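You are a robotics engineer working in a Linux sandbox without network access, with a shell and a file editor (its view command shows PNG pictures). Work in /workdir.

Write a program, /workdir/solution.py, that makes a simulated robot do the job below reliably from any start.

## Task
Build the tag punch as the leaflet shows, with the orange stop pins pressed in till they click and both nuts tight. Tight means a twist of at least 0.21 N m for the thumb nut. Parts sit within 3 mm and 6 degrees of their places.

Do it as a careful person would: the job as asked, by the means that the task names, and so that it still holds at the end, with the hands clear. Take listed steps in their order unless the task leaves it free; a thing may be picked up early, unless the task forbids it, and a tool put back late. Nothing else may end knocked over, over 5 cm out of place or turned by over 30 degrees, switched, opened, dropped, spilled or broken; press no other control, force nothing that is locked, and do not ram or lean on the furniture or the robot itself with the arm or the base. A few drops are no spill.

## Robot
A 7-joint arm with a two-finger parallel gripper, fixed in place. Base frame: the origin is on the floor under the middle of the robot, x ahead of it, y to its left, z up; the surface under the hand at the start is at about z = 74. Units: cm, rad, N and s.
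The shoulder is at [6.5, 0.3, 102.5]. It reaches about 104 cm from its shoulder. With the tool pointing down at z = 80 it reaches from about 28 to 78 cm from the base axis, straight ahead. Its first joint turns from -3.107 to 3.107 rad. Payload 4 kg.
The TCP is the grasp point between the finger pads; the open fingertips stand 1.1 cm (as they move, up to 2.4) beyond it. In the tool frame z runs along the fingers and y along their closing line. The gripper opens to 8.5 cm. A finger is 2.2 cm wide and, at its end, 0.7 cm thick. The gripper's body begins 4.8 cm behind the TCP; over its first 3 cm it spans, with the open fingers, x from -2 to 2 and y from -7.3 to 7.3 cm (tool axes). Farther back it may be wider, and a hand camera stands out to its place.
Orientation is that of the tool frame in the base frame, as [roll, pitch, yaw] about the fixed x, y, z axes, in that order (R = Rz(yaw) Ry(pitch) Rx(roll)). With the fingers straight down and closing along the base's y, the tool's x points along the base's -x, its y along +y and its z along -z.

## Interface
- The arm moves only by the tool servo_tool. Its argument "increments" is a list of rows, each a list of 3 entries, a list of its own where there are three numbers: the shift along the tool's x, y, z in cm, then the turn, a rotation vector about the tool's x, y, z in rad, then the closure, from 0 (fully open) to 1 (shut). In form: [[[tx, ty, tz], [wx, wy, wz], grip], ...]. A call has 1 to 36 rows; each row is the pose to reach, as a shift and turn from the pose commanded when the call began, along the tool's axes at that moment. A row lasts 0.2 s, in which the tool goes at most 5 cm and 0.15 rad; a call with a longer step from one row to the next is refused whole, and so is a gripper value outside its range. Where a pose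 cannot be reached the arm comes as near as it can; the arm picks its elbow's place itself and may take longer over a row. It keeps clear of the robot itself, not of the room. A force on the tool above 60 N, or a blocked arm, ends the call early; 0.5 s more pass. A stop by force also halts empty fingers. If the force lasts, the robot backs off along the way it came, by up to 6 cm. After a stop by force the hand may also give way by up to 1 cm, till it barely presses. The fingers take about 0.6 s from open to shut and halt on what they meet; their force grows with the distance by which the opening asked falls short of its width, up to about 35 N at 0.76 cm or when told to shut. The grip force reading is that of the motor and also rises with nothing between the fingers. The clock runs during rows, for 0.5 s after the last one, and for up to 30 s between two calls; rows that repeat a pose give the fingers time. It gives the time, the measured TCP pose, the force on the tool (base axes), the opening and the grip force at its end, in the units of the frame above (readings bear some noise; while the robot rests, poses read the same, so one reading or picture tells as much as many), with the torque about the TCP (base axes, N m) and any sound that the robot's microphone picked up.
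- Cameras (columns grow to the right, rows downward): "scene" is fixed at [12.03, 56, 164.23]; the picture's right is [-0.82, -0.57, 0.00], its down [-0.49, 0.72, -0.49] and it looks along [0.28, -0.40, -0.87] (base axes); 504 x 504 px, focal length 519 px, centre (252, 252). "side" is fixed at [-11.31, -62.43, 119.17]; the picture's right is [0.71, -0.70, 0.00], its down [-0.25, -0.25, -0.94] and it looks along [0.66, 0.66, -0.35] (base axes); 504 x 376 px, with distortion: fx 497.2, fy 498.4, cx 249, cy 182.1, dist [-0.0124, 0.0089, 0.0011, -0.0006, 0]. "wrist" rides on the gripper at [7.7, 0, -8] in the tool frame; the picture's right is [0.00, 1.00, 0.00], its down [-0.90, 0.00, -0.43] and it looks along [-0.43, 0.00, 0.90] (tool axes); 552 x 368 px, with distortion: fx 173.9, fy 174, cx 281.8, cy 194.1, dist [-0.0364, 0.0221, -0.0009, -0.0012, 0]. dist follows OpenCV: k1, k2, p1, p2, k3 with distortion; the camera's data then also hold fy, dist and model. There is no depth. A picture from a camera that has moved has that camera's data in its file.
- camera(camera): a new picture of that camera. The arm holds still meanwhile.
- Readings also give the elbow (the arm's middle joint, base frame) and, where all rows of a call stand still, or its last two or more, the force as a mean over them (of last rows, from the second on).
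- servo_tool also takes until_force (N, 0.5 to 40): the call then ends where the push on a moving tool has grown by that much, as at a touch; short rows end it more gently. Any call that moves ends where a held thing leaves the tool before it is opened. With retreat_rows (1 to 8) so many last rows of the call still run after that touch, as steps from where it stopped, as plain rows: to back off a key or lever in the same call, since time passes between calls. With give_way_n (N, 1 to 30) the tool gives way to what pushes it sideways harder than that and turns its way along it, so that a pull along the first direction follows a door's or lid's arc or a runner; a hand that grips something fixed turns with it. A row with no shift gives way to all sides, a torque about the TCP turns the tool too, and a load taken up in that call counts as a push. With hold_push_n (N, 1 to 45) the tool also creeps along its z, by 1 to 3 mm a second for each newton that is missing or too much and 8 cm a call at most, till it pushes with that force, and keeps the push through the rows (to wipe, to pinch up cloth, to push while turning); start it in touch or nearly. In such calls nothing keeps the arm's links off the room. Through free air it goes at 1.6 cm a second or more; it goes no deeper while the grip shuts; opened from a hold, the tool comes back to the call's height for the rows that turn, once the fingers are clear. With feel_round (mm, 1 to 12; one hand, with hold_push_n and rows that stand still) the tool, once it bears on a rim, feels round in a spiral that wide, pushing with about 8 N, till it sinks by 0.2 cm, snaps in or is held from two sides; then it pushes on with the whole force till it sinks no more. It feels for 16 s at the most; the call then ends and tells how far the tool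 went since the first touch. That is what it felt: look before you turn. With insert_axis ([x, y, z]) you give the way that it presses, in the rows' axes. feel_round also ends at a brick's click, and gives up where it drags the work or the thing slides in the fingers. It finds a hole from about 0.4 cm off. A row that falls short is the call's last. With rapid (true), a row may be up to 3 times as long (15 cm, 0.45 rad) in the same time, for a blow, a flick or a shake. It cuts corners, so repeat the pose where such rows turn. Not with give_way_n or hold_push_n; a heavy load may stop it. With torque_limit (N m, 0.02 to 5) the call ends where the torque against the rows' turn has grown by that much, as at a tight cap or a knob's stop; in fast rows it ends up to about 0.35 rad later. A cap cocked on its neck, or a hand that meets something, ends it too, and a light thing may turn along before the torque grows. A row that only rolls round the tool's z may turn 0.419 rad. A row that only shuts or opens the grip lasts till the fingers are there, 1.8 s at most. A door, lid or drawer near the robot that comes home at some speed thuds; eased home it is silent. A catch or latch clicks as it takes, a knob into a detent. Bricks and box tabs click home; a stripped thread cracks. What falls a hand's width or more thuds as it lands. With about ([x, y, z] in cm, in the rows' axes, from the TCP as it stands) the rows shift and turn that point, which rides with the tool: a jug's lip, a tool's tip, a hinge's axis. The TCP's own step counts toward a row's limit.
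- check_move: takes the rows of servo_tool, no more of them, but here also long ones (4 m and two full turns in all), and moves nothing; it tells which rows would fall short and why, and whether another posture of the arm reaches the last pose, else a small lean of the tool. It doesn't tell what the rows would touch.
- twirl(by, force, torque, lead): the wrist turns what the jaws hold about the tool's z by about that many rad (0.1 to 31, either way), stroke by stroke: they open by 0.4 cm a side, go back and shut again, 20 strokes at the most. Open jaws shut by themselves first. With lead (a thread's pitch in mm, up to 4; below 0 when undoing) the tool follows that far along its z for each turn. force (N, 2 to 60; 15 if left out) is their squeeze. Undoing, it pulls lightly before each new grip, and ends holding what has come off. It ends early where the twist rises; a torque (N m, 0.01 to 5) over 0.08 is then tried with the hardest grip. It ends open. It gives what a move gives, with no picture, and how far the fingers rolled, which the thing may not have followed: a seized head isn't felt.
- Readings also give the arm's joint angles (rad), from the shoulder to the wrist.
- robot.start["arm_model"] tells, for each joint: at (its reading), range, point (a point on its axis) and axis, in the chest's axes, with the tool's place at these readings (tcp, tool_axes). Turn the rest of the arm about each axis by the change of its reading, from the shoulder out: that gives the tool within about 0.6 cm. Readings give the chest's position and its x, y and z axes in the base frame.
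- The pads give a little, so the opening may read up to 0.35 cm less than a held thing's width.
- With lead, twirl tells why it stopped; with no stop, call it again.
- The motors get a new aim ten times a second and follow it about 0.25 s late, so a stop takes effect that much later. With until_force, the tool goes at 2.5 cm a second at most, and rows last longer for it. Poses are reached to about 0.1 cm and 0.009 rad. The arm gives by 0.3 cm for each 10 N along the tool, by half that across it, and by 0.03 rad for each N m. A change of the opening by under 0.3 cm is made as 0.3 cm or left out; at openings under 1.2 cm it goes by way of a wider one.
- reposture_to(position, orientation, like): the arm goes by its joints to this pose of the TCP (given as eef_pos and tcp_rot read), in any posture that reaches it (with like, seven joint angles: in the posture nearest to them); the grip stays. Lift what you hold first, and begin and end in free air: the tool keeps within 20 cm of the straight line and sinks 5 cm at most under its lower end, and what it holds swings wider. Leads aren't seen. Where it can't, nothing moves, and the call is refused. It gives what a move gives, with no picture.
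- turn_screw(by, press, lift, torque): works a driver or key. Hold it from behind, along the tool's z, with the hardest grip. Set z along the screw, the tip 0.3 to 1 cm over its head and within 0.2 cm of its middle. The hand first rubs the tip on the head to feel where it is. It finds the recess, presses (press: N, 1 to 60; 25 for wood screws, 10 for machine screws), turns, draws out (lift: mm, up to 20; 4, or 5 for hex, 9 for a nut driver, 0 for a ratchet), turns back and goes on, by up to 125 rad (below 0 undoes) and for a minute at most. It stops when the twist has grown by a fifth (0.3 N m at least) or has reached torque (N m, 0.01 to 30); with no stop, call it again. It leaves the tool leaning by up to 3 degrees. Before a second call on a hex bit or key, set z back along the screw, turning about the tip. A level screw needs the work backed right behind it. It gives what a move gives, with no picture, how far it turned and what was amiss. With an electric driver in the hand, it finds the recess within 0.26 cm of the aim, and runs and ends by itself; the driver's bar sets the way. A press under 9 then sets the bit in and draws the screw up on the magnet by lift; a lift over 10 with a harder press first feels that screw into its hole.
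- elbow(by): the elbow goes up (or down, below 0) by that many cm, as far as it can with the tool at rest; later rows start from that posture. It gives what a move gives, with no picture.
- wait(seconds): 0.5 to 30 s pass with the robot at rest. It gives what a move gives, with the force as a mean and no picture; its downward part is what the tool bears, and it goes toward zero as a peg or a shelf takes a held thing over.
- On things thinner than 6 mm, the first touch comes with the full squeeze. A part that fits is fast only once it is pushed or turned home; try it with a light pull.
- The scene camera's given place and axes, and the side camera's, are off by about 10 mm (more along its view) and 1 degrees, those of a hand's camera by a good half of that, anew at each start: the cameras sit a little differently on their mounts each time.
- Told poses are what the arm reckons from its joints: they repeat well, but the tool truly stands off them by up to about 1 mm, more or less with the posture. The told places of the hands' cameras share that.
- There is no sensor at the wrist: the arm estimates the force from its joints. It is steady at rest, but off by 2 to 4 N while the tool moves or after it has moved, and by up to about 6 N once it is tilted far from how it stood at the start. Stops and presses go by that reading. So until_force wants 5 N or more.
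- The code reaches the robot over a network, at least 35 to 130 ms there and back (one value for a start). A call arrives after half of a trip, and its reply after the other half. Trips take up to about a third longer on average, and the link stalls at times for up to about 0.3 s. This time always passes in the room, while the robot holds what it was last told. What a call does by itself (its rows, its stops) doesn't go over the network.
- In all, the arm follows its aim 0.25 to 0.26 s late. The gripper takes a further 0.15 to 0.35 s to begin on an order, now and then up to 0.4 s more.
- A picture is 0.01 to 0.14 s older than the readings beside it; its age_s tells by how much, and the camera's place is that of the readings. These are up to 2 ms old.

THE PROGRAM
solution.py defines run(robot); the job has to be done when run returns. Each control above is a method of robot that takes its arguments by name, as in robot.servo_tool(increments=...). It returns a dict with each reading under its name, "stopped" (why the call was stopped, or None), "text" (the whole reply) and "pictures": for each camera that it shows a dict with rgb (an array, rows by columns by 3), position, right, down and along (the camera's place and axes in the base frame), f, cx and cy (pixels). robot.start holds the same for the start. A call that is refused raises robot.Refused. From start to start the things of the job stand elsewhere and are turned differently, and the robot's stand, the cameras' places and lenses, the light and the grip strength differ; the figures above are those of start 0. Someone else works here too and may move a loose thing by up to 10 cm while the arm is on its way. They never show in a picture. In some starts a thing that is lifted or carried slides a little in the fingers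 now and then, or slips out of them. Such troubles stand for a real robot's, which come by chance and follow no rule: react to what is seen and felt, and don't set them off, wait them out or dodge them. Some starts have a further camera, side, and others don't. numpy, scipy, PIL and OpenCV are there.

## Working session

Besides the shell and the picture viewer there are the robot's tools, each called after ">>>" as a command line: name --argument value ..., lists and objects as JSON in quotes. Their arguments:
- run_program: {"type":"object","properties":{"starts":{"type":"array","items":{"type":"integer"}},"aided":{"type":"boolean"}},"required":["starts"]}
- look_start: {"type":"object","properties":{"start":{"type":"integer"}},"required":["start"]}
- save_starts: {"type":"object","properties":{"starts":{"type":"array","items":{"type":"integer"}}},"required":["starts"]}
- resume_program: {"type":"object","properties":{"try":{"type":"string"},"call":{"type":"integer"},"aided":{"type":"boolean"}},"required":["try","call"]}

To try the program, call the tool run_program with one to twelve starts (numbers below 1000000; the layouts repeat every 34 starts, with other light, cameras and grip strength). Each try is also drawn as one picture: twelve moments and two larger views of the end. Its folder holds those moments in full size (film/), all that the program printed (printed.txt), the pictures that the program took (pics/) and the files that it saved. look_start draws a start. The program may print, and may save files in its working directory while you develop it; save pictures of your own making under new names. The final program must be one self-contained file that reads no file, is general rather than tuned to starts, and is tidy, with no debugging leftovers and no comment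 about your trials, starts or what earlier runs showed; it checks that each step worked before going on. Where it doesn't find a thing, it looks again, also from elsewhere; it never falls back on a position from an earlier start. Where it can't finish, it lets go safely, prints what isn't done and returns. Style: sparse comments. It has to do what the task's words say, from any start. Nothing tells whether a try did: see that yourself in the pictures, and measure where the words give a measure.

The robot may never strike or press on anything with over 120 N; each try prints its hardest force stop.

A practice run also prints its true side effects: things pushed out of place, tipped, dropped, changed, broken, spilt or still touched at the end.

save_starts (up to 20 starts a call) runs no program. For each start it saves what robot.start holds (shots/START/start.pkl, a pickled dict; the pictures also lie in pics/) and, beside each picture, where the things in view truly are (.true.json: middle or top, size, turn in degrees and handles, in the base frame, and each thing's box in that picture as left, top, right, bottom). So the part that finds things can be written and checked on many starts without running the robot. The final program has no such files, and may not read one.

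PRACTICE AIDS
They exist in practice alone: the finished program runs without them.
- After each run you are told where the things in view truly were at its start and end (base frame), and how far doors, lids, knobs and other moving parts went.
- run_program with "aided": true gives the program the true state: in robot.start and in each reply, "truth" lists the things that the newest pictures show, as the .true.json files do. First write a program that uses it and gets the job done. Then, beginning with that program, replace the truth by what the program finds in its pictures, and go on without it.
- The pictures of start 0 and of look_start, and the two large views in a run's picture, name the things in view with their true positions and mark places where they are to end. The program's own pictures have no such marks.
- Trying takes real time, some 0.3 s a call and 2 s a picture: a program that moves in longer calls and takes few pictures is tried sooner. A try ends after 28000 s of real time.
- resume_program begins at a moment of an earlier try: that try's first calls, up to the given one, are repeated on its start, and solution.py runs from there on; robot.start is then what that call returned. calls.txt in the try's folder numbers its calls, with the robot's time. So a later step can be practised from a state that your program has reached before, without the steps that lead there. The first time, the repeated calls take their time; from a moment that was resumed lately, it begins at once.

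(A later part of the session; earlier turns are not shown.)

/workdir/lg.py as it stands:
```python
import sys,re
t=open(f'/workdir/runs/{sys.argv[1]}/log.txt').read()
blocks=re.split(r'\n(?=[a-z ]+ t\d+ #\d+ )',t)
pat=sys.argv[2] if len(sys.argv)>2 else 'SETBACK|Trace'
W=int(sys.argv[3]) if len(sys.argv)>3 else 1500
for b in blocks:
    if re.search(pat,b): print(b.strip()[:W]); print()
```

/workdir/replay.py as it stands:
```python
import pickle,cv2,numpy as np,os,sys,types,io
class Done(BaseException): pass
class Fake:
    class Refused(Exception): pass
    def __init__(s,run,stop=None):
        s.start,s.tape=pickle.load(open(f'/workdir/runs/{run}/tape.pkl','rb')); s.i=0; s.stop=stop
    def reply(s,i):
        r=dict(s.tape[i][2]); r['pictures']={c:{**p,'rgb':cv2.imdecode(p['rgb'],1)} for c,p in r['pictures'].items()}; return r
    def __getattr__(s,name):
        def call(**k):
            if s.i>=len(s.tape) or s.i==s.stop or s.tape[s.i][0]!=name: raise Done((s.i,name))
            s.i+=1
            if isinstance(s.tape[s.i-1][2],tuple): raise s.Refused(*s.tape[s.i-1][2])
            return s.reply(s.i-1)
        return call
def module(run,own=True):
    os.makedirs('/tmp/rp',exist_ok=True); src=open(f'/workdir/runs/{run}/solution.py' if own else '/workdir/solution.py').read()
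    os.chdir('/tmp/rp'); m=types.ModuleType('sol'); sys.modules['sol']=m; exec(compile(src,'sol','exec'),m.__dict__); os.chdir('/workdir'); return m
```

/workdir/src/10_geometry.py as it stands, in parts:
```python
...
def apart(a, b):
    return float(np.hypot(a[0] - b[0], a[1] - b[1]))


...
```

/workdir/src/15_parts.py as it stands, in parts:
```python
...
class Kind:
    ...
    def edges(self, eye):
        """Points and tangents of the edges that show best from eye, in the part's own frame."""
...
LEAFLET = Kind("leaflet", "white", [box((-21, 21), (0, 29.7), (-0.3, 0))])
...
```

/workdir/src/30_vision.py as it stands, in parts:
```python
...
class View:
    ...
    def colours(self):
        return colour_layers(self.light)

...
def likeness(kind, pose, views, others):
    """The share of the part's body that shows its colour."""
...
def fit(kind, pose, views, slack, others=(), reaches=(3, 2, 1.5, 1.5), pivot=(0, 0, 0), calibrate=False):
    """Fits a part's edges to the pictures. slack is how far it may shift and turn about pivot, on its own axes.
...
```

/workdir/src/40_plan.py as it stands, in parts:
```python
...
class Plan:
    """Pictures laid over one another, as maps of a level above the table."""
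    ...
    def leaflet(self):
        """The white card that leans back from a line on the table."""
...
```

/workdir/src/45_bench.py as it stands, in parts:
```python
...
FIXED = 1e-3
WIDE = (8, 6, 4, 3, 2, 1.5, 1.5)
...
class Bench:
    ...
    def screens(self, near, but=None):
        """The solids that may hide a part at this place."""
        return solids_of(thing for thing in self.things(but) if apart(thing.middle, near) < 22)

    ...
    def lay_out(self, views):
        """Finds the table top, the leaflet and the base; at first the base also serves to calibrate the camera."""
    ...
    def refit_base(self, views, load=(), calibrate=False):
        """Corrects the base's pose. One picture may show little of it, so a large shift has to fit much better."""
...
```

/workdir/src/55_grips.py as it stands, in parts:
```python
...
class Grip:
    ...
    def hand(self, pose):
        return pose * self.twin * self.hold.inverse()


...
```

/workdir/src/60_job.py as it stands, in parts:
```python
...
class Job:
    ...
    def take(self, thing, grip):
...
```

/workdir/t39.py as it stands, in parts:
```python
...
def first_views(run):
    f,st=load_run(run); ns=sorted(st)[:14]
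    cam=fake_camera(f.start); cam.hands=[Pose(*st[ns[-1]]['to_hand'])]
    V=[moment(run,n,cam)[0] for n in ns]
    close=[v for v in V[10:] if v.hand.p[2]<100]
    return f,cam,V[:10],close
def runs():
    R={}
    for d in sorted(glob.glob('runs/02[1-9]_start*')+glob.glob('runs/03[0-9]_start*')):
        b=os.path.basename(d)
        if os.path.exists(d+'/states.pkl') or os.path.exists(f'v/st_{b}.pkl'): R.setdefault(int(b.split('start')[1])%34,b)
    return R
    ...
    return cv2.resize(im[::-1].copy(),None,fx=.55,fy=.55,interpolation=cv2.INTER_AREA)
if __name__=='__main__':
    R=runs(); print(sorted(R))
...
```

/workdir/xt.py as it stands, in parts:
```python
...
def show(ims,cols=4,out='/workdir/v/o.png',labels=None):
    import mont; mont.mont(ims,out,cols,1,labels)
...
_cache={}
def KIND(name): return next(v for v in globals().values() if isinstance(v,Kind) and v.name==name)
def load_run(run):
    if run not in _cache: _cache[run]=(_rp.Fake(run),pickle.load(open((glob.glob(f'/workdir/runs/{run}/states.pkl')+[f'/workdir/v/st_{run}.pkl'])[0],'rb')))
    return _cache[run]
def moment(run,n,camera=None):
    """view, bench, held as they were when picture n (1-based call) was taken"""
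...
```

View /workdir/v/o.png

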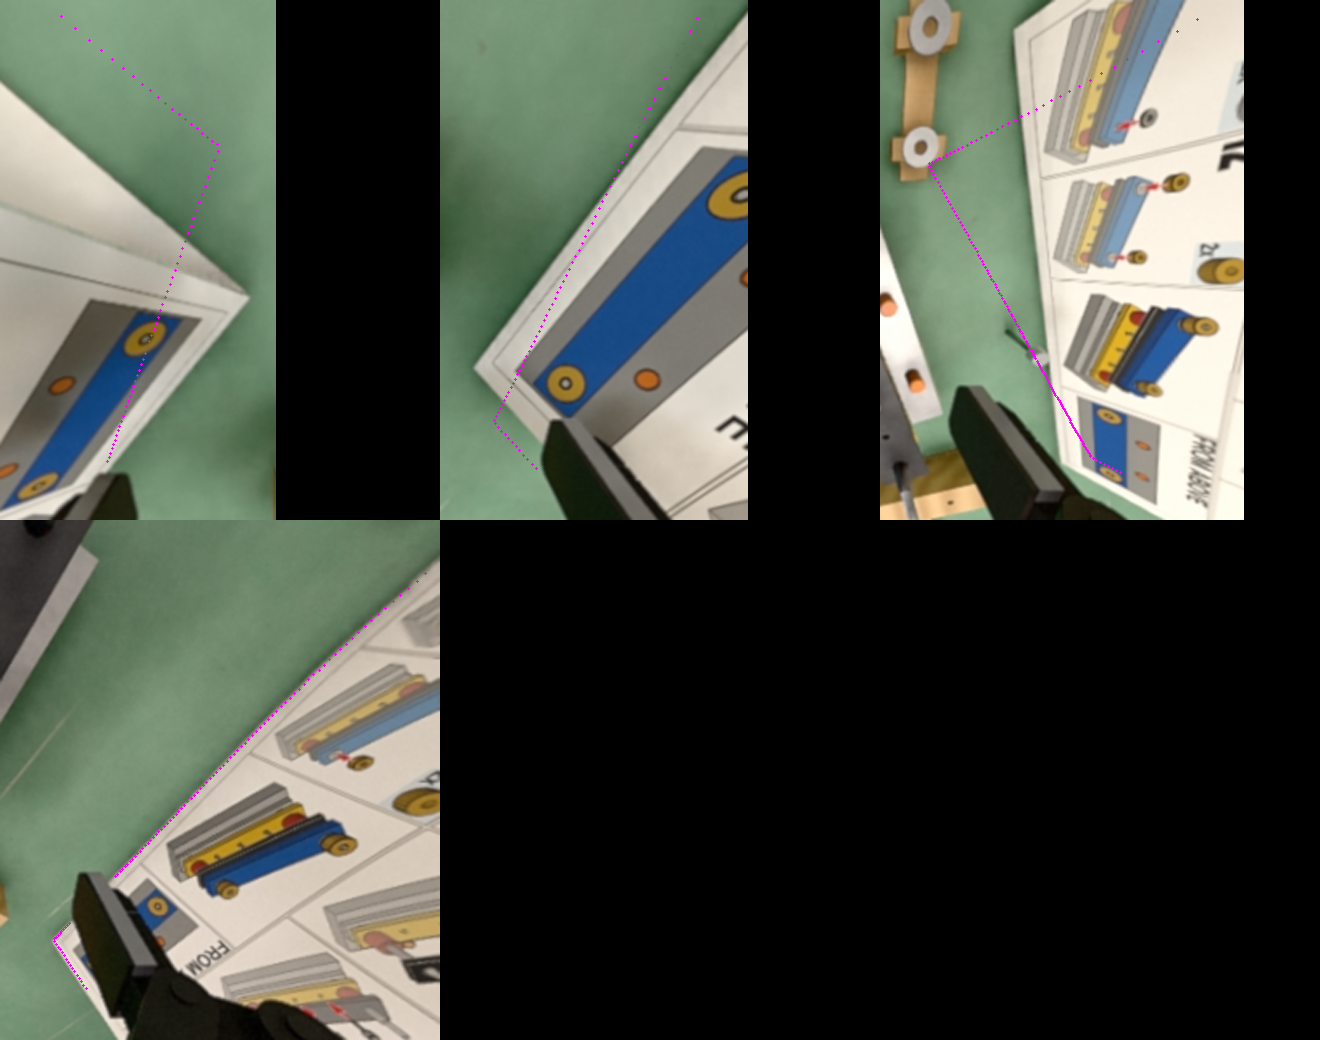

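```bash
cd /workdir && cat t39.py; cat > t51.py <<'EOF'
from t39 import *
import os
def one(run):
    xt.note=lambda *a,**k:None
    try: f,cam,V,close=first_views(run)
    except Exception as e: return run+' '+repr(e)
    b=Bench(); g=Plan(V,(35,10),85,.5).leaflet()
    try: b.lay_out(V); b.refit_base(V+close,calibrate=True)
    except Setback as e: return f'{run} {e}'
    p=b.leaflet.pose; s=fit(LEAFLET,p,V,[FIXED]*6,(),(1.5,))[1]
    q,s2=fit(LEAFLET,p,V,[1,.5,.5,.02,FIXED,.03],(),WIDE); xt._cache.clear()
    return '%s guess %s %.2f -> %s %.2f tilt %.3f sup %.2f | %s %.2f sup %.2f rel base %s'%(run,g.p.round(1),g.yaw,p.p.round(1),p.yaw,p.tilt,s,(q.p-p.p).round(1),q.yaw-p.yaw,s2,np.round(np.arctan2(p.p[1],p.p[0])-p.yaw,2))
if __name__=='__main__':
    R=list(runs().values())+[os.path.basename(d) for d in sorted(glob.glob('runs/025_start*'))]
    with Pool(2) as p:
        for l in p.imap(one,list(dict.fromkeys(R))): print(l)
EOF
time python3 t51.py
```

```text
# first surveys of all recorded layouts: outline + stock vs truth
from t23 import *
import xt,os,json
from multiprocessing import Pool
from t7 import true_things
def first_views(run):
    f,st=load_run(run); ns=sorted(st)[:14]
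    cam=fake_camera(f.start); cam.hands=[Pose(*st[ns[-1]]['to_hand'])]
    V=[moment(run,n,cam)[0] for n in ns]
    close=[v for v in V[10:] if v.hand.p[2]<100]
    return f,cam,V[:10],close
def runs():
    R={}
    for d in sorted(glob.glob('runs/02[1-9]_start*')+glob.glob('runs/03[0-9]_start*')):
        b=os.path.basename(d)
        if os.path.exists(d+'/states.pkl') or os.path.exists(f'v/st_{b}.pkl'): R.setdefault(int(b.split('start')[1])%34,b)
    return R
def one(run):
    xt.note=lambda *a,**k:None
    f,cam,V,close=first_views(run)
    plan=Plan(V,(35,10),85,.5); g,_=plan.layer('green',0)
    im=cv2.cvtColor((g*255).astype(np.uint8),cv2.COLOR_GRAY2BGR)
    o=plan.table(); cv2.polylines(im,[np.round((o-plan.cells[0,0,:2])/.5).astype(np.int32)],True,(0,0,255),2)
    xt._cache.clear()
    return cv2.resize(im[::-1].copy(),None,fx=.55,fy=.55,interpolation=cv2.INTER_AREA)
if __name__=='__main__':
    R=runs(); print(sorted(R))
    with Pool(2) as p: ims=p.map(one,[R[k] for k in sorted(R)],1)
    show(ims,7,labels=[str(k) for k in sorted(R)])
021_start1 guess [43.  58.5 74. ] -0.64 -> [42.5 58.2 74.5] -0.62 tilt 1.051 sup 0.82 | [ 0.1 -0.   0. ] 0.00 sup 0.98 rel base 1.56
021_start11 guess [48.5 58.  74. ] -0.64 -> [48.4 58.1 74.6] -0.65 tilt 1.047 sup 0.90 | [-0.   0.1  0. ] 0.00 sup 0.99 rel base 1.52
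021_start12 guess [46.5 58.5 74. ] -0.64 -> [46.3 58.4 74.5] -0.64 tilt 1.048 sup 0.84 | [0.1 0.  0.1] -0.00 sup 0.97 rel base 1.54
021_start14 guess [76.5  6.  74. ] -1.54 -> [76.1  5.5 74.5] -1.58 tilt 1.042 sup 0.65 | [ 0.2 -0.1 -0. ] -0.00 sup 0.87 rel base 1.65
021_start3 guess [58.5 59.5 74. ] -0.94 -> [58.  59.5 74.4] -0.96 tilt 1.054 sup 0.92 | [ 0.1  0.  -0. ] -0.00 sup 0.96 rel base 1.75
021_start5 guess [50.5 52.  74. ] -0.70 -> [49.1 52.6 74.5] -0.74 tilt 1.057 sup 0.98 | [-0.  -0.   0.1] -0.00 sup 0.98 rel base 1.56
021_start7 guess [63.5 54.5 74. ] -0.64 -> [63.3 54.5 74.4] -0.64 tilt 1.059 sup 0.97 | [ 0.1 -0.   0.1] -0.00 sup 0.97 rel base 1.35
021_start9 guess [44.  59.5 74. ] -0.76 -> [43.3 59.9 74.6] -0.80 tilt 1.075 sup 0.69 | [ 0.2 -0.1 -0. ] -0.01 sup 0.83 rel base 1.74
022_start15 guess [68.5 -0.5 74. ] -1.54 -> [68.8 -1.6 74.4] -1.51 tilt 1.054 sup 0.92 | [-0.1  0.   0.3] 0.00 sup 0.85 rel base 1.48
022_start17 guess [81.5 18.5 74. ] -1.48 -> [81.  18.  74.4] -1.50 tilt 1.054 sup 0.99 | [0. 0. 0.] -0.00 sup 1.00 rel base 1.72
022_start20 guess [49.  51.5 74. ] -0.64 -> [48.6 51.6 74.6] -0.69 tilt 1.053 sup 0.95 | [-0.1  0.   0. ] -0.00 sup 1.00 rel base 1.5
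024_start10 guess [55. 63. 74.] -0.64 -> [54.9 62.9 74.5] -0.64 tilt 1.049 sup 0.97 | [-0.1  0.   0. ] 0.00 sup 0.99 rel base 1.49
024_start21 guess [56.5 63.  74. ] -0.76 -> [56.3 62.4 74.5] -0.76 tilt 1.053 sup 0.84 | [-0.   0.2 -0. ] 0.00 sup 0.96 rel base 1.59
024_start22 guess [58. 56. 74.] -0.94 -> [58.6 55.8 74.5] -0.93 tilt 1.048 sup 0.97 | [-0. -0.  0.] 0.00 sup 0.97 rel base 1.69
024_start24 guess [51.  59.5 74. ] -0.82 -> [50.6 58.8 74.4] -0.82 tilt 1.047 sup 0.84 | [-0.   0.1  0.1] 0.00 sup 0.91 rel base 1.68
024_start27 guess [56. 51. 74.] -0.76 -> [56.7 51.5 74.5] -0.75 tilt 1.048 sup 0.85 | [ 0.1 -0.   0.1] 0.00 sup 0.96 rel base 1.48
024_start28 guess [59.5 43.5 74. ] -0.70 -> [59.7 43.4 74.5] -0.70 tilt 1.046 sup 0.90 | [-0.  0.  0.] 0.00 sup 0.99 rel base 1.32
024_start29 guess [63.  6. 74.] -1.42 -> [63.9  5.6 74.5] -1.40 tilt 1.049 sup 0.90 | [-0.1 -0.   0.2] 0.00 sup 0.86 rel base 1.48
024_start30 guess [54.5 59.5 74. ] -0.76 -> [55.1 59.  74.5] -0.74 tilt 1.050 sup 0.91 | [-0.   0.1  0.1] 0.00 sup 0.94 rel base 1.56
024_start31 guess [38.5 62.  74. ] -0.58 -> [37.5 62.7 74.5] -0.62 tilt 1.042 sup 0.79 | [0.1 0.  0.1] -0.00 sup 1.00 rel base 1.65
024_start32 guess [34. 66. 74.] -0.76 -> [33.5 65.9 74.5] -0.79 tilt 1.050 sup 0.96 | [ 0.1 -0.   0. ] -0.00 sup 1.00 rel base 1.89
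024_start33 guess [50.  61.5 74. ] -0.76 -> [49.5 61.6 74.5] -0.78 tilt 1.062 sup 0.78 | [ 0.1 -0.1  0. ] -0.00 sup 0.93 rel base 1.67
024_start8 guess [61.5 55.5 74. ] -0.64 -> [60.3 55.9 74.3] -0.67 tilt 1.067 sup 0.54 | [-0.1  0.2  0. ] -0.00 sup 0.92 rel base 1.41
025_start36 guess [50.5 45.5 74. ] -0.76 -> [50.6 46.  74.8] -0.79 tilt 1.018 sup 0.79 | [ 0.1 -0.  -0. ] -0.00 sup 0.82 rel base 1.53
025_start60 guess [49.  54.5 74. ] -0.70 -> [49.3 54.1 74.6] -0.71 tilt 1.050 sup 0.65 | [-0.2  0.1  0.1] 0.00 sup 0.84 rel base 1.55
025_start37 guess [58.5 59.  74. ] -0.94 -> [58.  59.4 74.6] -0.96 tilt 1.050 sup 0.97 | [-0.  -0.1  0. ] -0.00 sup 0.97 rel base 1.75
025_start41 guess [64.5 55.  74. ] -0.64 -> [63.4 54.4 74.5] -0.64 tilt 1.045 sup 0.98 | [-0.  -0.1  0.1] 0.00 sup 0.98 rel base 1.35
025_start44 guess [54.5 64.  74. ] -0.64 -> [54.9 62.8 74.6] -0.64 tilt 1.047 sup 0.83 | [-0.2  0.1  0.1] 0.00 sup 0.97 rel base 1.49
025_start48 guess [76.5  6.  74. ] -1.60 -> [76.3  5.6 74.5] -1.58 tilt 1.051 sup 0.89 | [ 0.  -0.1  0. ] 0.00 sup 0.99 rel base 1.66
025_start51 guess [81.5 17.  74. ] -1.48 -> [81.1 17.9 74.5] -1.50 tilt 1.055 sup 0.93 | [-0.1  0.   0. ] -0.00 sup 0.96 rel base 1.72
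025_start54 guess [49. 52. 74.] -0.64 -> [48.5 51.4 74.6] -0.69 tilt 1.051 sup 0.87 | [-0.  0.  0.] -0.01 sup 0.97 rel base 1.5
025_start55 guess [56.5 63.  74. ] -0.76 -> [55.9 62.7 74.5] -0.75 tilt 1.048 sup 0.64 | [ 0.2 -0.1  0. ] -0.00 sup 0.98 rel base 1.59
025_start56 guess [58.5 56.5 74. ] -0.88 -> [58.5 56.1 74.6] -0.91 tilt 1.071 sup 0.67 | [-0.1  0.1  0. ] -0.00 sup 0.69 rel base 1.67
025_start58 guess [51. 59. 74.] -0.82 -> [50.8 58.6 74.5] -0.83 tilt 1.047 sup 0.80 | [0.  0.1 0. ] 0.00 sup 0.96 rel base 1.68
025_start67 guess [51.5 57.  74. ] -0.52 -> [52.1 58.  72.9] -0.53 tilt 1.132 sup 0.17 | [-0.2  0.9  0.1] -0.01 sup 0.21 rel base 1.36
real	3m7.500s
user	5m24.270s
sys	0m1.818s
```

```bash
cd /workdir && cat > t52.py <<'EOF'
from t39 import *
f,cam,V,close=first_views('025_start67'); ims=[]
for v in V[5:9]+V[2:4]:
    ims+=[np.clip(v.image[...,::-1],0,255).astype(np.uint8)[::2,::2].copy(),cv2.cvtColor((v.colours['white']*255).astype(np.uint8),cv2.COLOR_GRAY2BGR)[::2,::2].copy()]
show(ims,6)
EOF
python3 t52.py
```

```text
(no output)
```

View /workdir/v/o.png

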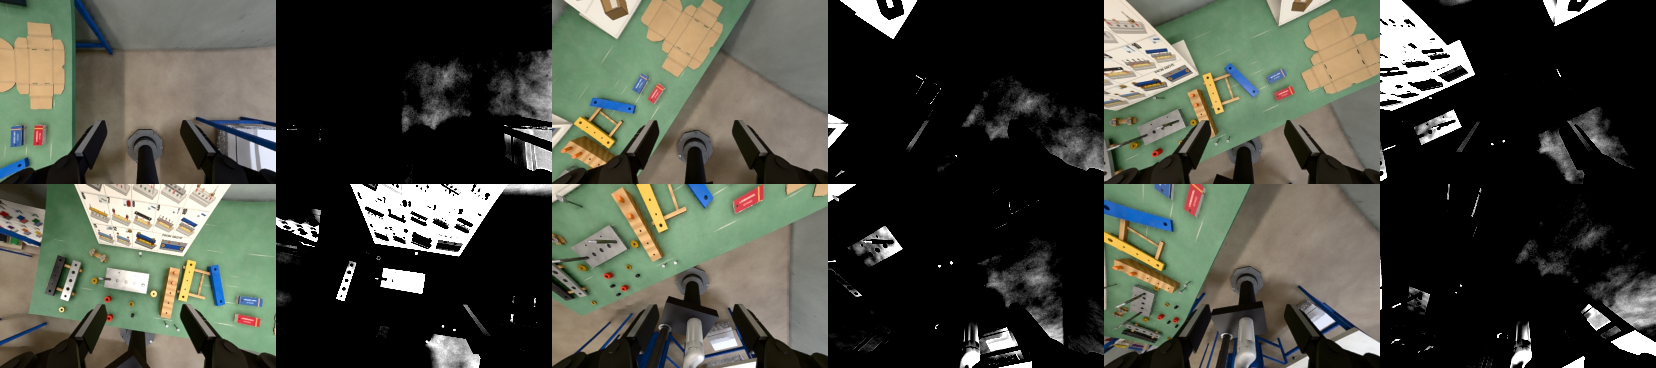

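```bash
cd /workdir && for s in 48 58 60 36; do echo "== $s"; python3 lg.py 025_start$s 'where it was|slipped|search' 1100 | grep -v '^$' | cut -c1-330; done
```

```text
== 48
thumb nut t633 #473 at [59.8 22.9 74. ] lean 0.0/0.0 along 0.0 gap 0.70 twist 0.4 [1.00 [ 0.07 -0.03 -0.  ]] [0.50 [-0.  0. -0.]] [0.25 [-0. -0. -0.]] 
  SETBACK #481 the thumb nut is not where it was seen []
thumb nut t697 #512 leads 0.88[68.  20.6 74.8] 0.82[39.  19.1 74.8] 0.29[66.5 21.9 80.2] 0.24[67.5 17.9 79.8] 0.23[76.  23.1 80.2] 0.26[41.3 16.1 80.2]
  search at [68.1 20.6 74.8] #513
   made out 0.87 [68.  20.5 74.8] -> 0.98 [68.11 20.51 74.75] [-0.  0.  1.] True
   made out 0.38 [76.  22.2 80.2] -> 0.23 [75.87 22.04 80.36] [ 0.8  -0.06  0.6 ] False
   made out 0.37 [60.1 15.6 76.2] -> 0.62 [60.19 15.54 76.4 ] [ 0.3  -0.89  0.36] False
   made out 0.49 [68.  20.4 76.2] -> 0.37 [68.26 20.42 76.1 ] [-0.61  0.55  0.57] True
   made out 0.38 [76.  22.2 80.2] -> 0.23 [75.87 22.04 80.36] [ 0.8  -0.06  0.6 ] False
   made out 0.37 [60.1 15.6 76.2] -> 0.62 [60.19 15.54 76.4 ] [ 0.3  -0.89  0.36] False
  search at [38.9 19.1 74.7] #521
   made out 0.96 [38.9 19.1 74.8] -> 0.97 [38.96 19.14 74.75] [-0. -0.  1.] True
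   made out 0.21 [32.7 11.1 80.2] -> 0.07 [33.14 11.31 80.68] [-0.52  0.85  0.03] False
   made out 0.18 [38.1 16.5 80.2] -> 0.07 [38.33 16.71 80.  ] [-0.3   0.41  0.86] False
unwind [-0.087, 0.684, -0.84, 1.972, 0.709, 0.806, 1.569]
at [68.1 20.5 74. ] lean 0.0/0.0 along 0.0 
== 58
die button t49 #30 at [35.9 32.2 74. ] lean 0.0/0.0 along 0.0 gap 0.70 twist -0.0 [0.88 [ 0.   -0.02  0.  ]] [0.44 [0. 0. 0.]] 
  SETBACK #35 the die button is not where it was seen []
die button t117 #66 leads 0.88[30.4 25.4 74.9] 0.86[20.2 54.9 75.4] 0.85[24.2 59.9 75.4] 0.56[40.4 42.4 77.9] 0.55[27.9 52.2 77.4] 0.40[24.2 22.2 79.9]
  search at [30.5 25.4 74.9] #67
   made out 0.85 [30.3 25.4 75.9] -> 0.85 [30.44 25.44 74.9 ] [-0.  0.  1.] True
   made out 0.32 [22.5 24.8 74.9] -> 0.24 [22.28 24.69 74.79] [-0.73 -0.69  0.  ] True
   made out 0.25 [28.9 19.2 79.9] -> 0.16 [28.75 19.16 79.85] [-0.7   0.71  0.06] False
   made out 0.48 [30.4 25.4 77.4] -> 0.29 [30.45 25.51 77.21] [-0.87  0.02  0.5 ] True
   made out 0.32 [22.5 24.8 74.9] -> 0.24 [22.28 24.69 74.79] [-0.73 -0.69  0.  ] True
   made out 0.25 [28.9 19.2 79.9] -> 0.16 [28.75 19.16 79.85] [-0.7   0.71  0.06] False
  search at [20.1 55.  74.9] #75
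   made out 0.88 [20.  54.9 75.9] -> 0.81 [20.11 54.98 74.9 ] [-0. -0.  1.] True
   made out 0.88 [24.1 59.9 75.4] -> 0.88 [24.13 59.94 74.9 ] [-0.  0.  1.] True
   made out 0.77 [28.  51.9 76.9] -> 0.36 [27.99 52.14 77.38] [ 0.29 -0.09  0.95] True
   made out 0.88 [20.  54.9 75.9] -> 0.81 [20.11 54.98 74.9 ] [-0. -0.  1.] True
   made out 0.77 [28.  51.9 76.9
head plate t676 #467 at [61.7 12.1 75. ] lean 0.2/0.0 along 0.0 gap 0.70 twist 1.1 [0.92 [-0.04  0.01 -0.12]] [0.90 [-0.02 -0.02  0.01]] [0.88 [ 0.02 -0.01  0.01]] open 3.99 held [-0.02  0.    0.07]
{#477 stopped in row 5: the held thing left the tool; the commanded pose is now the measured one} 
  SETBACK #478 the head plate slipped out of the fingers ['mean force: [1.08, -0.38, -4.09]']
head plate t746 #509 leads 0.84[62.2 12.3 74.6] 0.38[74.7  5.8 74.6]
  search at [61.9 12.  75.5] #510
   made out 0.92 [61.5 11.6 75.6] -> 0.87 [61.85 12.   75.54] [ 0.18 -0.1   0.98] True
at [61.7 12.1 75. ] lean 0.2/0.0 along 0.0 gap 0.70 twist 1.1 [0.90 [-0.03 -0.05 -0.16]] [0.87 [-0.   -0.    0.06]] [0.87 [ 0.03 -0.02 -0.01]] open 3.99 held [0.01 0.   0.09]
  spin 3.14 twist 1.4 hold[0.78 [ 0.09 -0.03  0.  ] [-0.019  0.002  0.007] | 0.86 [ 0.06 -0.05  0.09] -0.01] base[0.65 [ 0.01 -0.  ] 0.000] (0.4 0.5 -2.8 F-4)->10.19 F[-1. -2. -3.] (0.1 -0.1 -3.1 F-3)->8.78 F[-1. -2. -4.] seen[0.90 1.00 [ 0.03  0.01 -0.01]]
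== 60
die button t57 #33 at [35.1 31.6 74. ] lean 0.0/0.0 along 0.0 gap 0.70 twist 1.5 [0.78 [-0.01  0.02  0.  ]] [0.39 [-0.  0.  0.]] 
  SETBACK #39 the die button is not where it was seen []
die button t129 #70 leads 0.81[29.8 39.1 74.9] 0.84[22.3 30.1 74.9] 0.87[ 5.8 49.9 74.9] 0.56[38.6 56.1 76.9] 0.61[13.3 65.4 75.9] 0.63[15.8 68.6 75.9]
  search at [29.9 39.1 74.9] #71
   made out 0.84 [29.7 39.1 75.9] -> 0.78 [29.82 39.15 74.9 ] [-0. -0.  1.] True
   made out 0.61 [26.3 45.8 76.9] -> 0.34 [25.8  45.76 75.95] [0.43 0.41 0.81] False
   made out 0.47 [22.1 47.  83.9] -> 0.00 [22.13 47.14 83.88] [-0. -0.  1.] False
   made out 0.61 [26.3 45.8 76.9] -> 0.34 [25.8  45.76 75.95] [0.43 0.41 0.81] False
   made out 0.47 [22.1 47.  83.9] -> 0.00 [22.13 47.14 83.88] [-0. -0.  1.] False
   made out 0.43 [25.8 47.  74.9] -> 0.00 [25.81 47.04 74.9 ] [0. 0. 1.] False
  search at [22.4 30.2 74.9] #79
   made out 0.86 [22.2 30.2 75.9] -> 0.84 [22.29 30.3  74.89] [-0.  0.  1.] True
   made out 0.39 [28.9 38.1 77.4] -> 0.23 [29.23 38.61 76.58] [-0.56  0.21  0.8 ] True
   made out 0.28 [22.8 28.5 79.9] -> 0.11 [22.48 28.48 79.81] [0.59 0.07 0.8 ] False
   made out 0.46 [22.2 30.3 77.4] -> 0.37 [22.23 30.64 76.29] [ 0.26 -0.8   0.53] True
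   made out 0.39 [28.9 38.1 77.4] -> 0.23 [29.
rubber spring t474 #315 at [15.1 44.  74. ] lean 0.0/0.0 along 0.0 gap 0.70 twist -0.1 [0.74 [-0.05  0.01  0.  ]] [0.74 [-0.01  0.    0.  ]] [0.75 [-0.    0.01  0.  ]] open 2.51 held [-0.04  0.    0.04]
  spin 1.57 twist 1.1 {#326 heard: thud stopped in row 12: the held thing left the tool; the commanded pose is now the measured one} 
  SETBACK #327 the rubber spring slipped out of the fingers ['mean force: [-1.86, 1.19, 2.35]']
rubber spring t539 #357 leads 0.91[22.4 35.1 75.7] 0.92[33.4 76.9 75.2] 0.41[21.4 36.9 80.2] 0.30[24.6 35.1 80.2] 0.62[32.1 75.4 78.7] 0.18[38.1 60.4 88.2]
  search at [33.3 76.7 75.2] #358
   made out 0.94 [33.3 76.7 75.7] -> 0.75 [33.4  76.73 75.22] [-0.  0.  1.] True
   made out 0.44 [36.1 84.6 76.2] -> 0.00 [36.13 84.61 76.22] [0. 0. 1.] False
   made out 0.37 [41.2 84.6 76.7] -> 0.13 [41.98 84.51 76.48] [-0.87  0.47  0.12] False
   made out 0.49 [33.3 76.4 77.7] -> 0.28 [33.38 76.74 77.34] [ 0. -0.  1.] True
   made out 0.44 [36.1 84.6 76.2] -> 0.00 [36.13 84.61 76.22] [0. 0. 1.] False
   made out 0.37 [41.2 84.6 76.7] -> 0.13 [41.98 84.51 76.48] [-0.87  0.47  0.12] False
  search at [24.9 42.6 90.5] #366
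   made out 0.73 [22.1 35.2 75.2] -> 0.86 [22.28 35.27 75.45] [0.01 1.   0.07] True
   made out 0.41 [29.  50.5 86.7] -> 0.11 [29.65 50.52 86.45] [0.29 0.42 0.86] False
   made out 0.35 [32.8 50.4 86.7] -> 0.15 [32.52 50.08 87.06] [-0.58  0.7   0.42] False
unwind [0.431, 1.056, -1.477, 1.587, 1.054, 1.477, 1.382]
at [33.4 76.7 74. ] lean 0.7/0.7 along 0.5 gap 0.70 twist -1.0 
== 36
thumb nut t745 #537 at [37.1 40.3 74. ] lean 0.0/0.0 along 0.0 gap 0.70 twist -0.1 [0.98 [-0.03 -0.03  0.  ]] [0.80 [0.02 0.02 0.  ]] [0.77 [0.01 0.01 0.  ]] open 2.95 held [0.03 0.   0.02]
  SETBACK #547 the thumb nut slipped out of the fingers []
thumb nut t809 #577 leads 0.58[38.  39.9 74.8] 0.85[29.  78.9 74.8] 0.32[36.3 40.6 77.2] 0.22[39.3 38.1 77.2] 0.22[34.  41.4 80.2] 0.23[40.3 36.6 80.2]
  search at [38.2 39.8 74.7] #578
   made out 0.96 [38.1 39.7 74.8] -> 0.99 [38.18 39.79 74.75] [-0. -0.  1.] True
   made out 0.49 [46.1 47.7 80.2] -> 0.20 [46.15 47.62 80.46] [0.63 0.63 0.46] False
   made out 0.45 [30.2 31.8 86.2] -> 0.21 [30.13 31.86 86.44] [ 0.73 -0.55  0.4 ] True
   made out 0.49 [46.1 47.7 80.2] -> 0.20 [46.15 47.62 80.46] [0.63 0.63 0.46] False
   made out 0.48 [38.1 39.7 76.2] -> 0.43 [38.41 39.86 75.86] [-0.78 -0.08  0.63] True
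   made out 0.45 [30.2 31.8 86.2] -> 0.21 [30.13 31.86 86.44] [ 0.73 -0.55  0.4 ] True
  search at [28.9 79.  74.8] #586
   made out 0.91 [28.9 78.8 74.8] -> 0.90 [29.01 78.94 74.75] [ 0. -0.  1.] True
   made out 0.43 [31.3 86.9 77.8] -> 0.00 [31.27 86.87 77.75] [0. 0. 1.] False
   made out 0.36 [34.6 86.9 78.8] -> 0.09 [34.76 86.88 78.98] [-0.41 -0.11  0.91] False
at [38.2 39.8 74. ] lean 0.0/0.0 along 0.0 gap 0.70 twist -0.1 [0.97 [ 0.   -0.04  0.  ]] [0.86 [0.   0.03 0.  ]] [0.8
```

```bash
cd /workdir && cat > t53.py <<'EOF'
# per-view support and likeness during take()
from t23 import *
import xt,os
from multiprocessing import Pool
def one(run):
    f,st=load_run(run); ns=sorted(st); out=[]
    for i in range(3,len(ns)):
        e=st[ns[i]]
        if e['held'] and not st[ns[i-1]]['held']:
            kind=KIND(e['held'][0]); v,b,_=moment(run,ns[i-1])
            th=min((t for t in b.loose if t.kind is kind),key=lambda t:apart(t.middle,v.hand.p)); o=b.screens(th.middle,th)
            for k in (3,2,1):
                v=moment(run,ns[i-k])[0]; p,s=fit(kind,th.pose,[v],[.05,.05,FIXED,FIXED,FIXED,FIXED],o,(1.5,))
                out.append((kind.name,k,run,ns[i-k],s,likeness(kind,p,[v],o),len(v.edges(kind,p,o)[0])))
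    xt._cache.clear(); return out
if __name__=='__main__':
    runs=[os.path.basename(d) for d in sorted(glob.glob('runs/02[4-9]_start*')) if os.path.exists(d+'/states.pkl')]
    with Pool(2) as p: R=sum(p.map(one,runs,1),[])
    for name in dict.fromkeys(r[0] for r in R):
        for k in (3,2,1):
            A=np.array([r[4:] for r in R if r[:2]==(name,k)]); print('%-15s %d n%3d'%(name,k,len(A)),'sup',np.percentile(A[:,0],[0,5,50]).round(2),'like',np.percentile(A[:,1],[0,5,50]).round(2),'pts',A[:,2].min(),'worst sum %.2f'%(A[:,0]+A[:,1]).min())
    for r in R:
        if r[4]<.45 and r[5]<.6: print(r)
EOF
time python3 t53.py
```

```text
die button      3 n 63 sup [0.54 0.82 0.87] like [0.82 0.84 0.91] pts 67.0 worst sum 1.54
die button      2 n 63 sup [0.48 0.57 0.72] like [0.8  0.86 0.96] pts 67.0 worst sum 1.48
die button      1 n 63 sup [0.3  0.33 0.54] like [0.98 0.98 1.  ] pts 67.0 worst sum 1.29
stop pin        3 n 41 sup [0.59 0.62 0.79] like [0.34 0.68 1.  ] pts 37.0 worst sum 1.28
stop pin        2 n 41 sup [0.49 0.59 0.76] like [0.23 0.84 1.  ] pts 37.0 worst sum 0.97
stop pin        1 n 41 sup [0.48 0.49 0.65] like [0.95 0.99 1.  ] pts 37.0 worst sum 1.48
die plate       3 n 20 sup [0.94 0.95 1.  ] like [0.87 0.87 0.88] pts 259.0 worst sum 1.82
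die plate       2 n 20 sup [0.83 0.86 0.99] like [0.79 0.84 0.86] pts 232.0 worst sum 1.69
die plate       1 n 20 sup [0.58 0.58 0.95] like [0.75 0.8  0.85] pts 202.0 worst sum 1.42
spacer collar   3 n 34 sup [0.98 0.98 1.  ] like [0.12 0.44 0.79] pts 56.0 worst sum 1.12
spacer collar   2 n 34 sup [0.86 0.89 1.  ] like [0.03 0.37 0.72] pts 56.0 worst sum 0.91
spacer collar   1 n 34 sup [0.77 0.8  0.92] like [0.11 0.27 0.69] pts 56.0 worst sum 0.91
stripper plate  3 n 17 sup [1. 1. 1.] like [0.98 0.98 0.99] pts 241.0 worst sum 1.98
stripper plate  2 n 17 sup [0.85 0.94 0.99] like [0.98 0.98 0.99] pts 193.0 worst sum 1.84
stripper plate  1 n 17 sup [0.65 0.69 0.95] like [0.84 0.95 0.98] pts 145.0 worst sum 1.62
rubber spring   3 n 30 sup [0.54 0.63 0.77] like [0.96 0.97 1.  ] pts 59.0 worst sum 1.51
rubber spring   2 n 30 sup [0.44 0.61 0.79] like [0.88 0.89 0.94] pts 59.0 worst sum 1.33
rubber spring   1 n 30 sup [0.22 0.45 0.74] like [0.8  0.85 0.94] pts 59.0 worst sum 1.02
punch plate     3 n 15 sup [0.66 0.7  0.78] like [0.97 0.98 1.  ] pts 235.0 worst sum 1.66
punch plate     2 n 15 sup [0.41 0.46 0.74] like [0.95 0.96 0.99] pts 208.0 worst sum 1.41
punch plate     1 n 15 sup [0.38 0.46 0.76] like [0.92 0.92 0.98] pts 169.0 worst sum 1.37
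hole punch      3 n 39 sup [0.61 0.81 0.96] like [0.93 0.93 0.96] pts 38.0 worst sum 1.55
hole punch      2 n 39 sup [0.54 0.75 0.9 ] like [0.   0.55 0.8 ] pts 44.0 worst sum 0.80
hole punch      1 n 39 sup [0.5  0.69 0.78] like [0.05 0.27 0.7 ] pts 46.0 worst sum 0.77
head plate      3 n 13 sup [0.87 0.88 0.96] like [1. 1. 1.] pts 164.0 worst sum 1.87
head plate      2 n 13 sup [0.77 0.8  0.85] like [0.99 0.99 1.  ] pts 121.0 worst sum 1.76
head plate      1 n 13 sup [0.65 0.67 0.8 ] like [1. 1. 1.] pts 104.0 worst sum 1.65
washer          3 n 26 sup [1. 1. 1.] like [0.78 0.8  0.87] pts 51.0 worst sum 1.78
washer          2 n 26 sup [0.74 0.76 0.96] like [0.26 0.33 0.62] pts 53.0 worst sum 1.00
washer          1 n 26 sup [0.74 0.74 0.89] like [0.14 0.19 0.57] pts 51.0 worst sum 0.92
thumb nut       3 n 26 sup [0.97 0.97 1.  ] like [0.   0.   0.95] pts 58.0 worst sum 0.98
thumb nut       2 n 26 sup [0.66 0.72 0.96] like [0.   0.   0.91] pts 58.0 worst sum 0.74
thumb nut       1 n 26 sup [0.62 0.66 0.89] like [0.   0.   0.88] pts 58.0 worst sum 0.69
real	0m22.944s
user	0m38.683s
sys	0m6.314s
```

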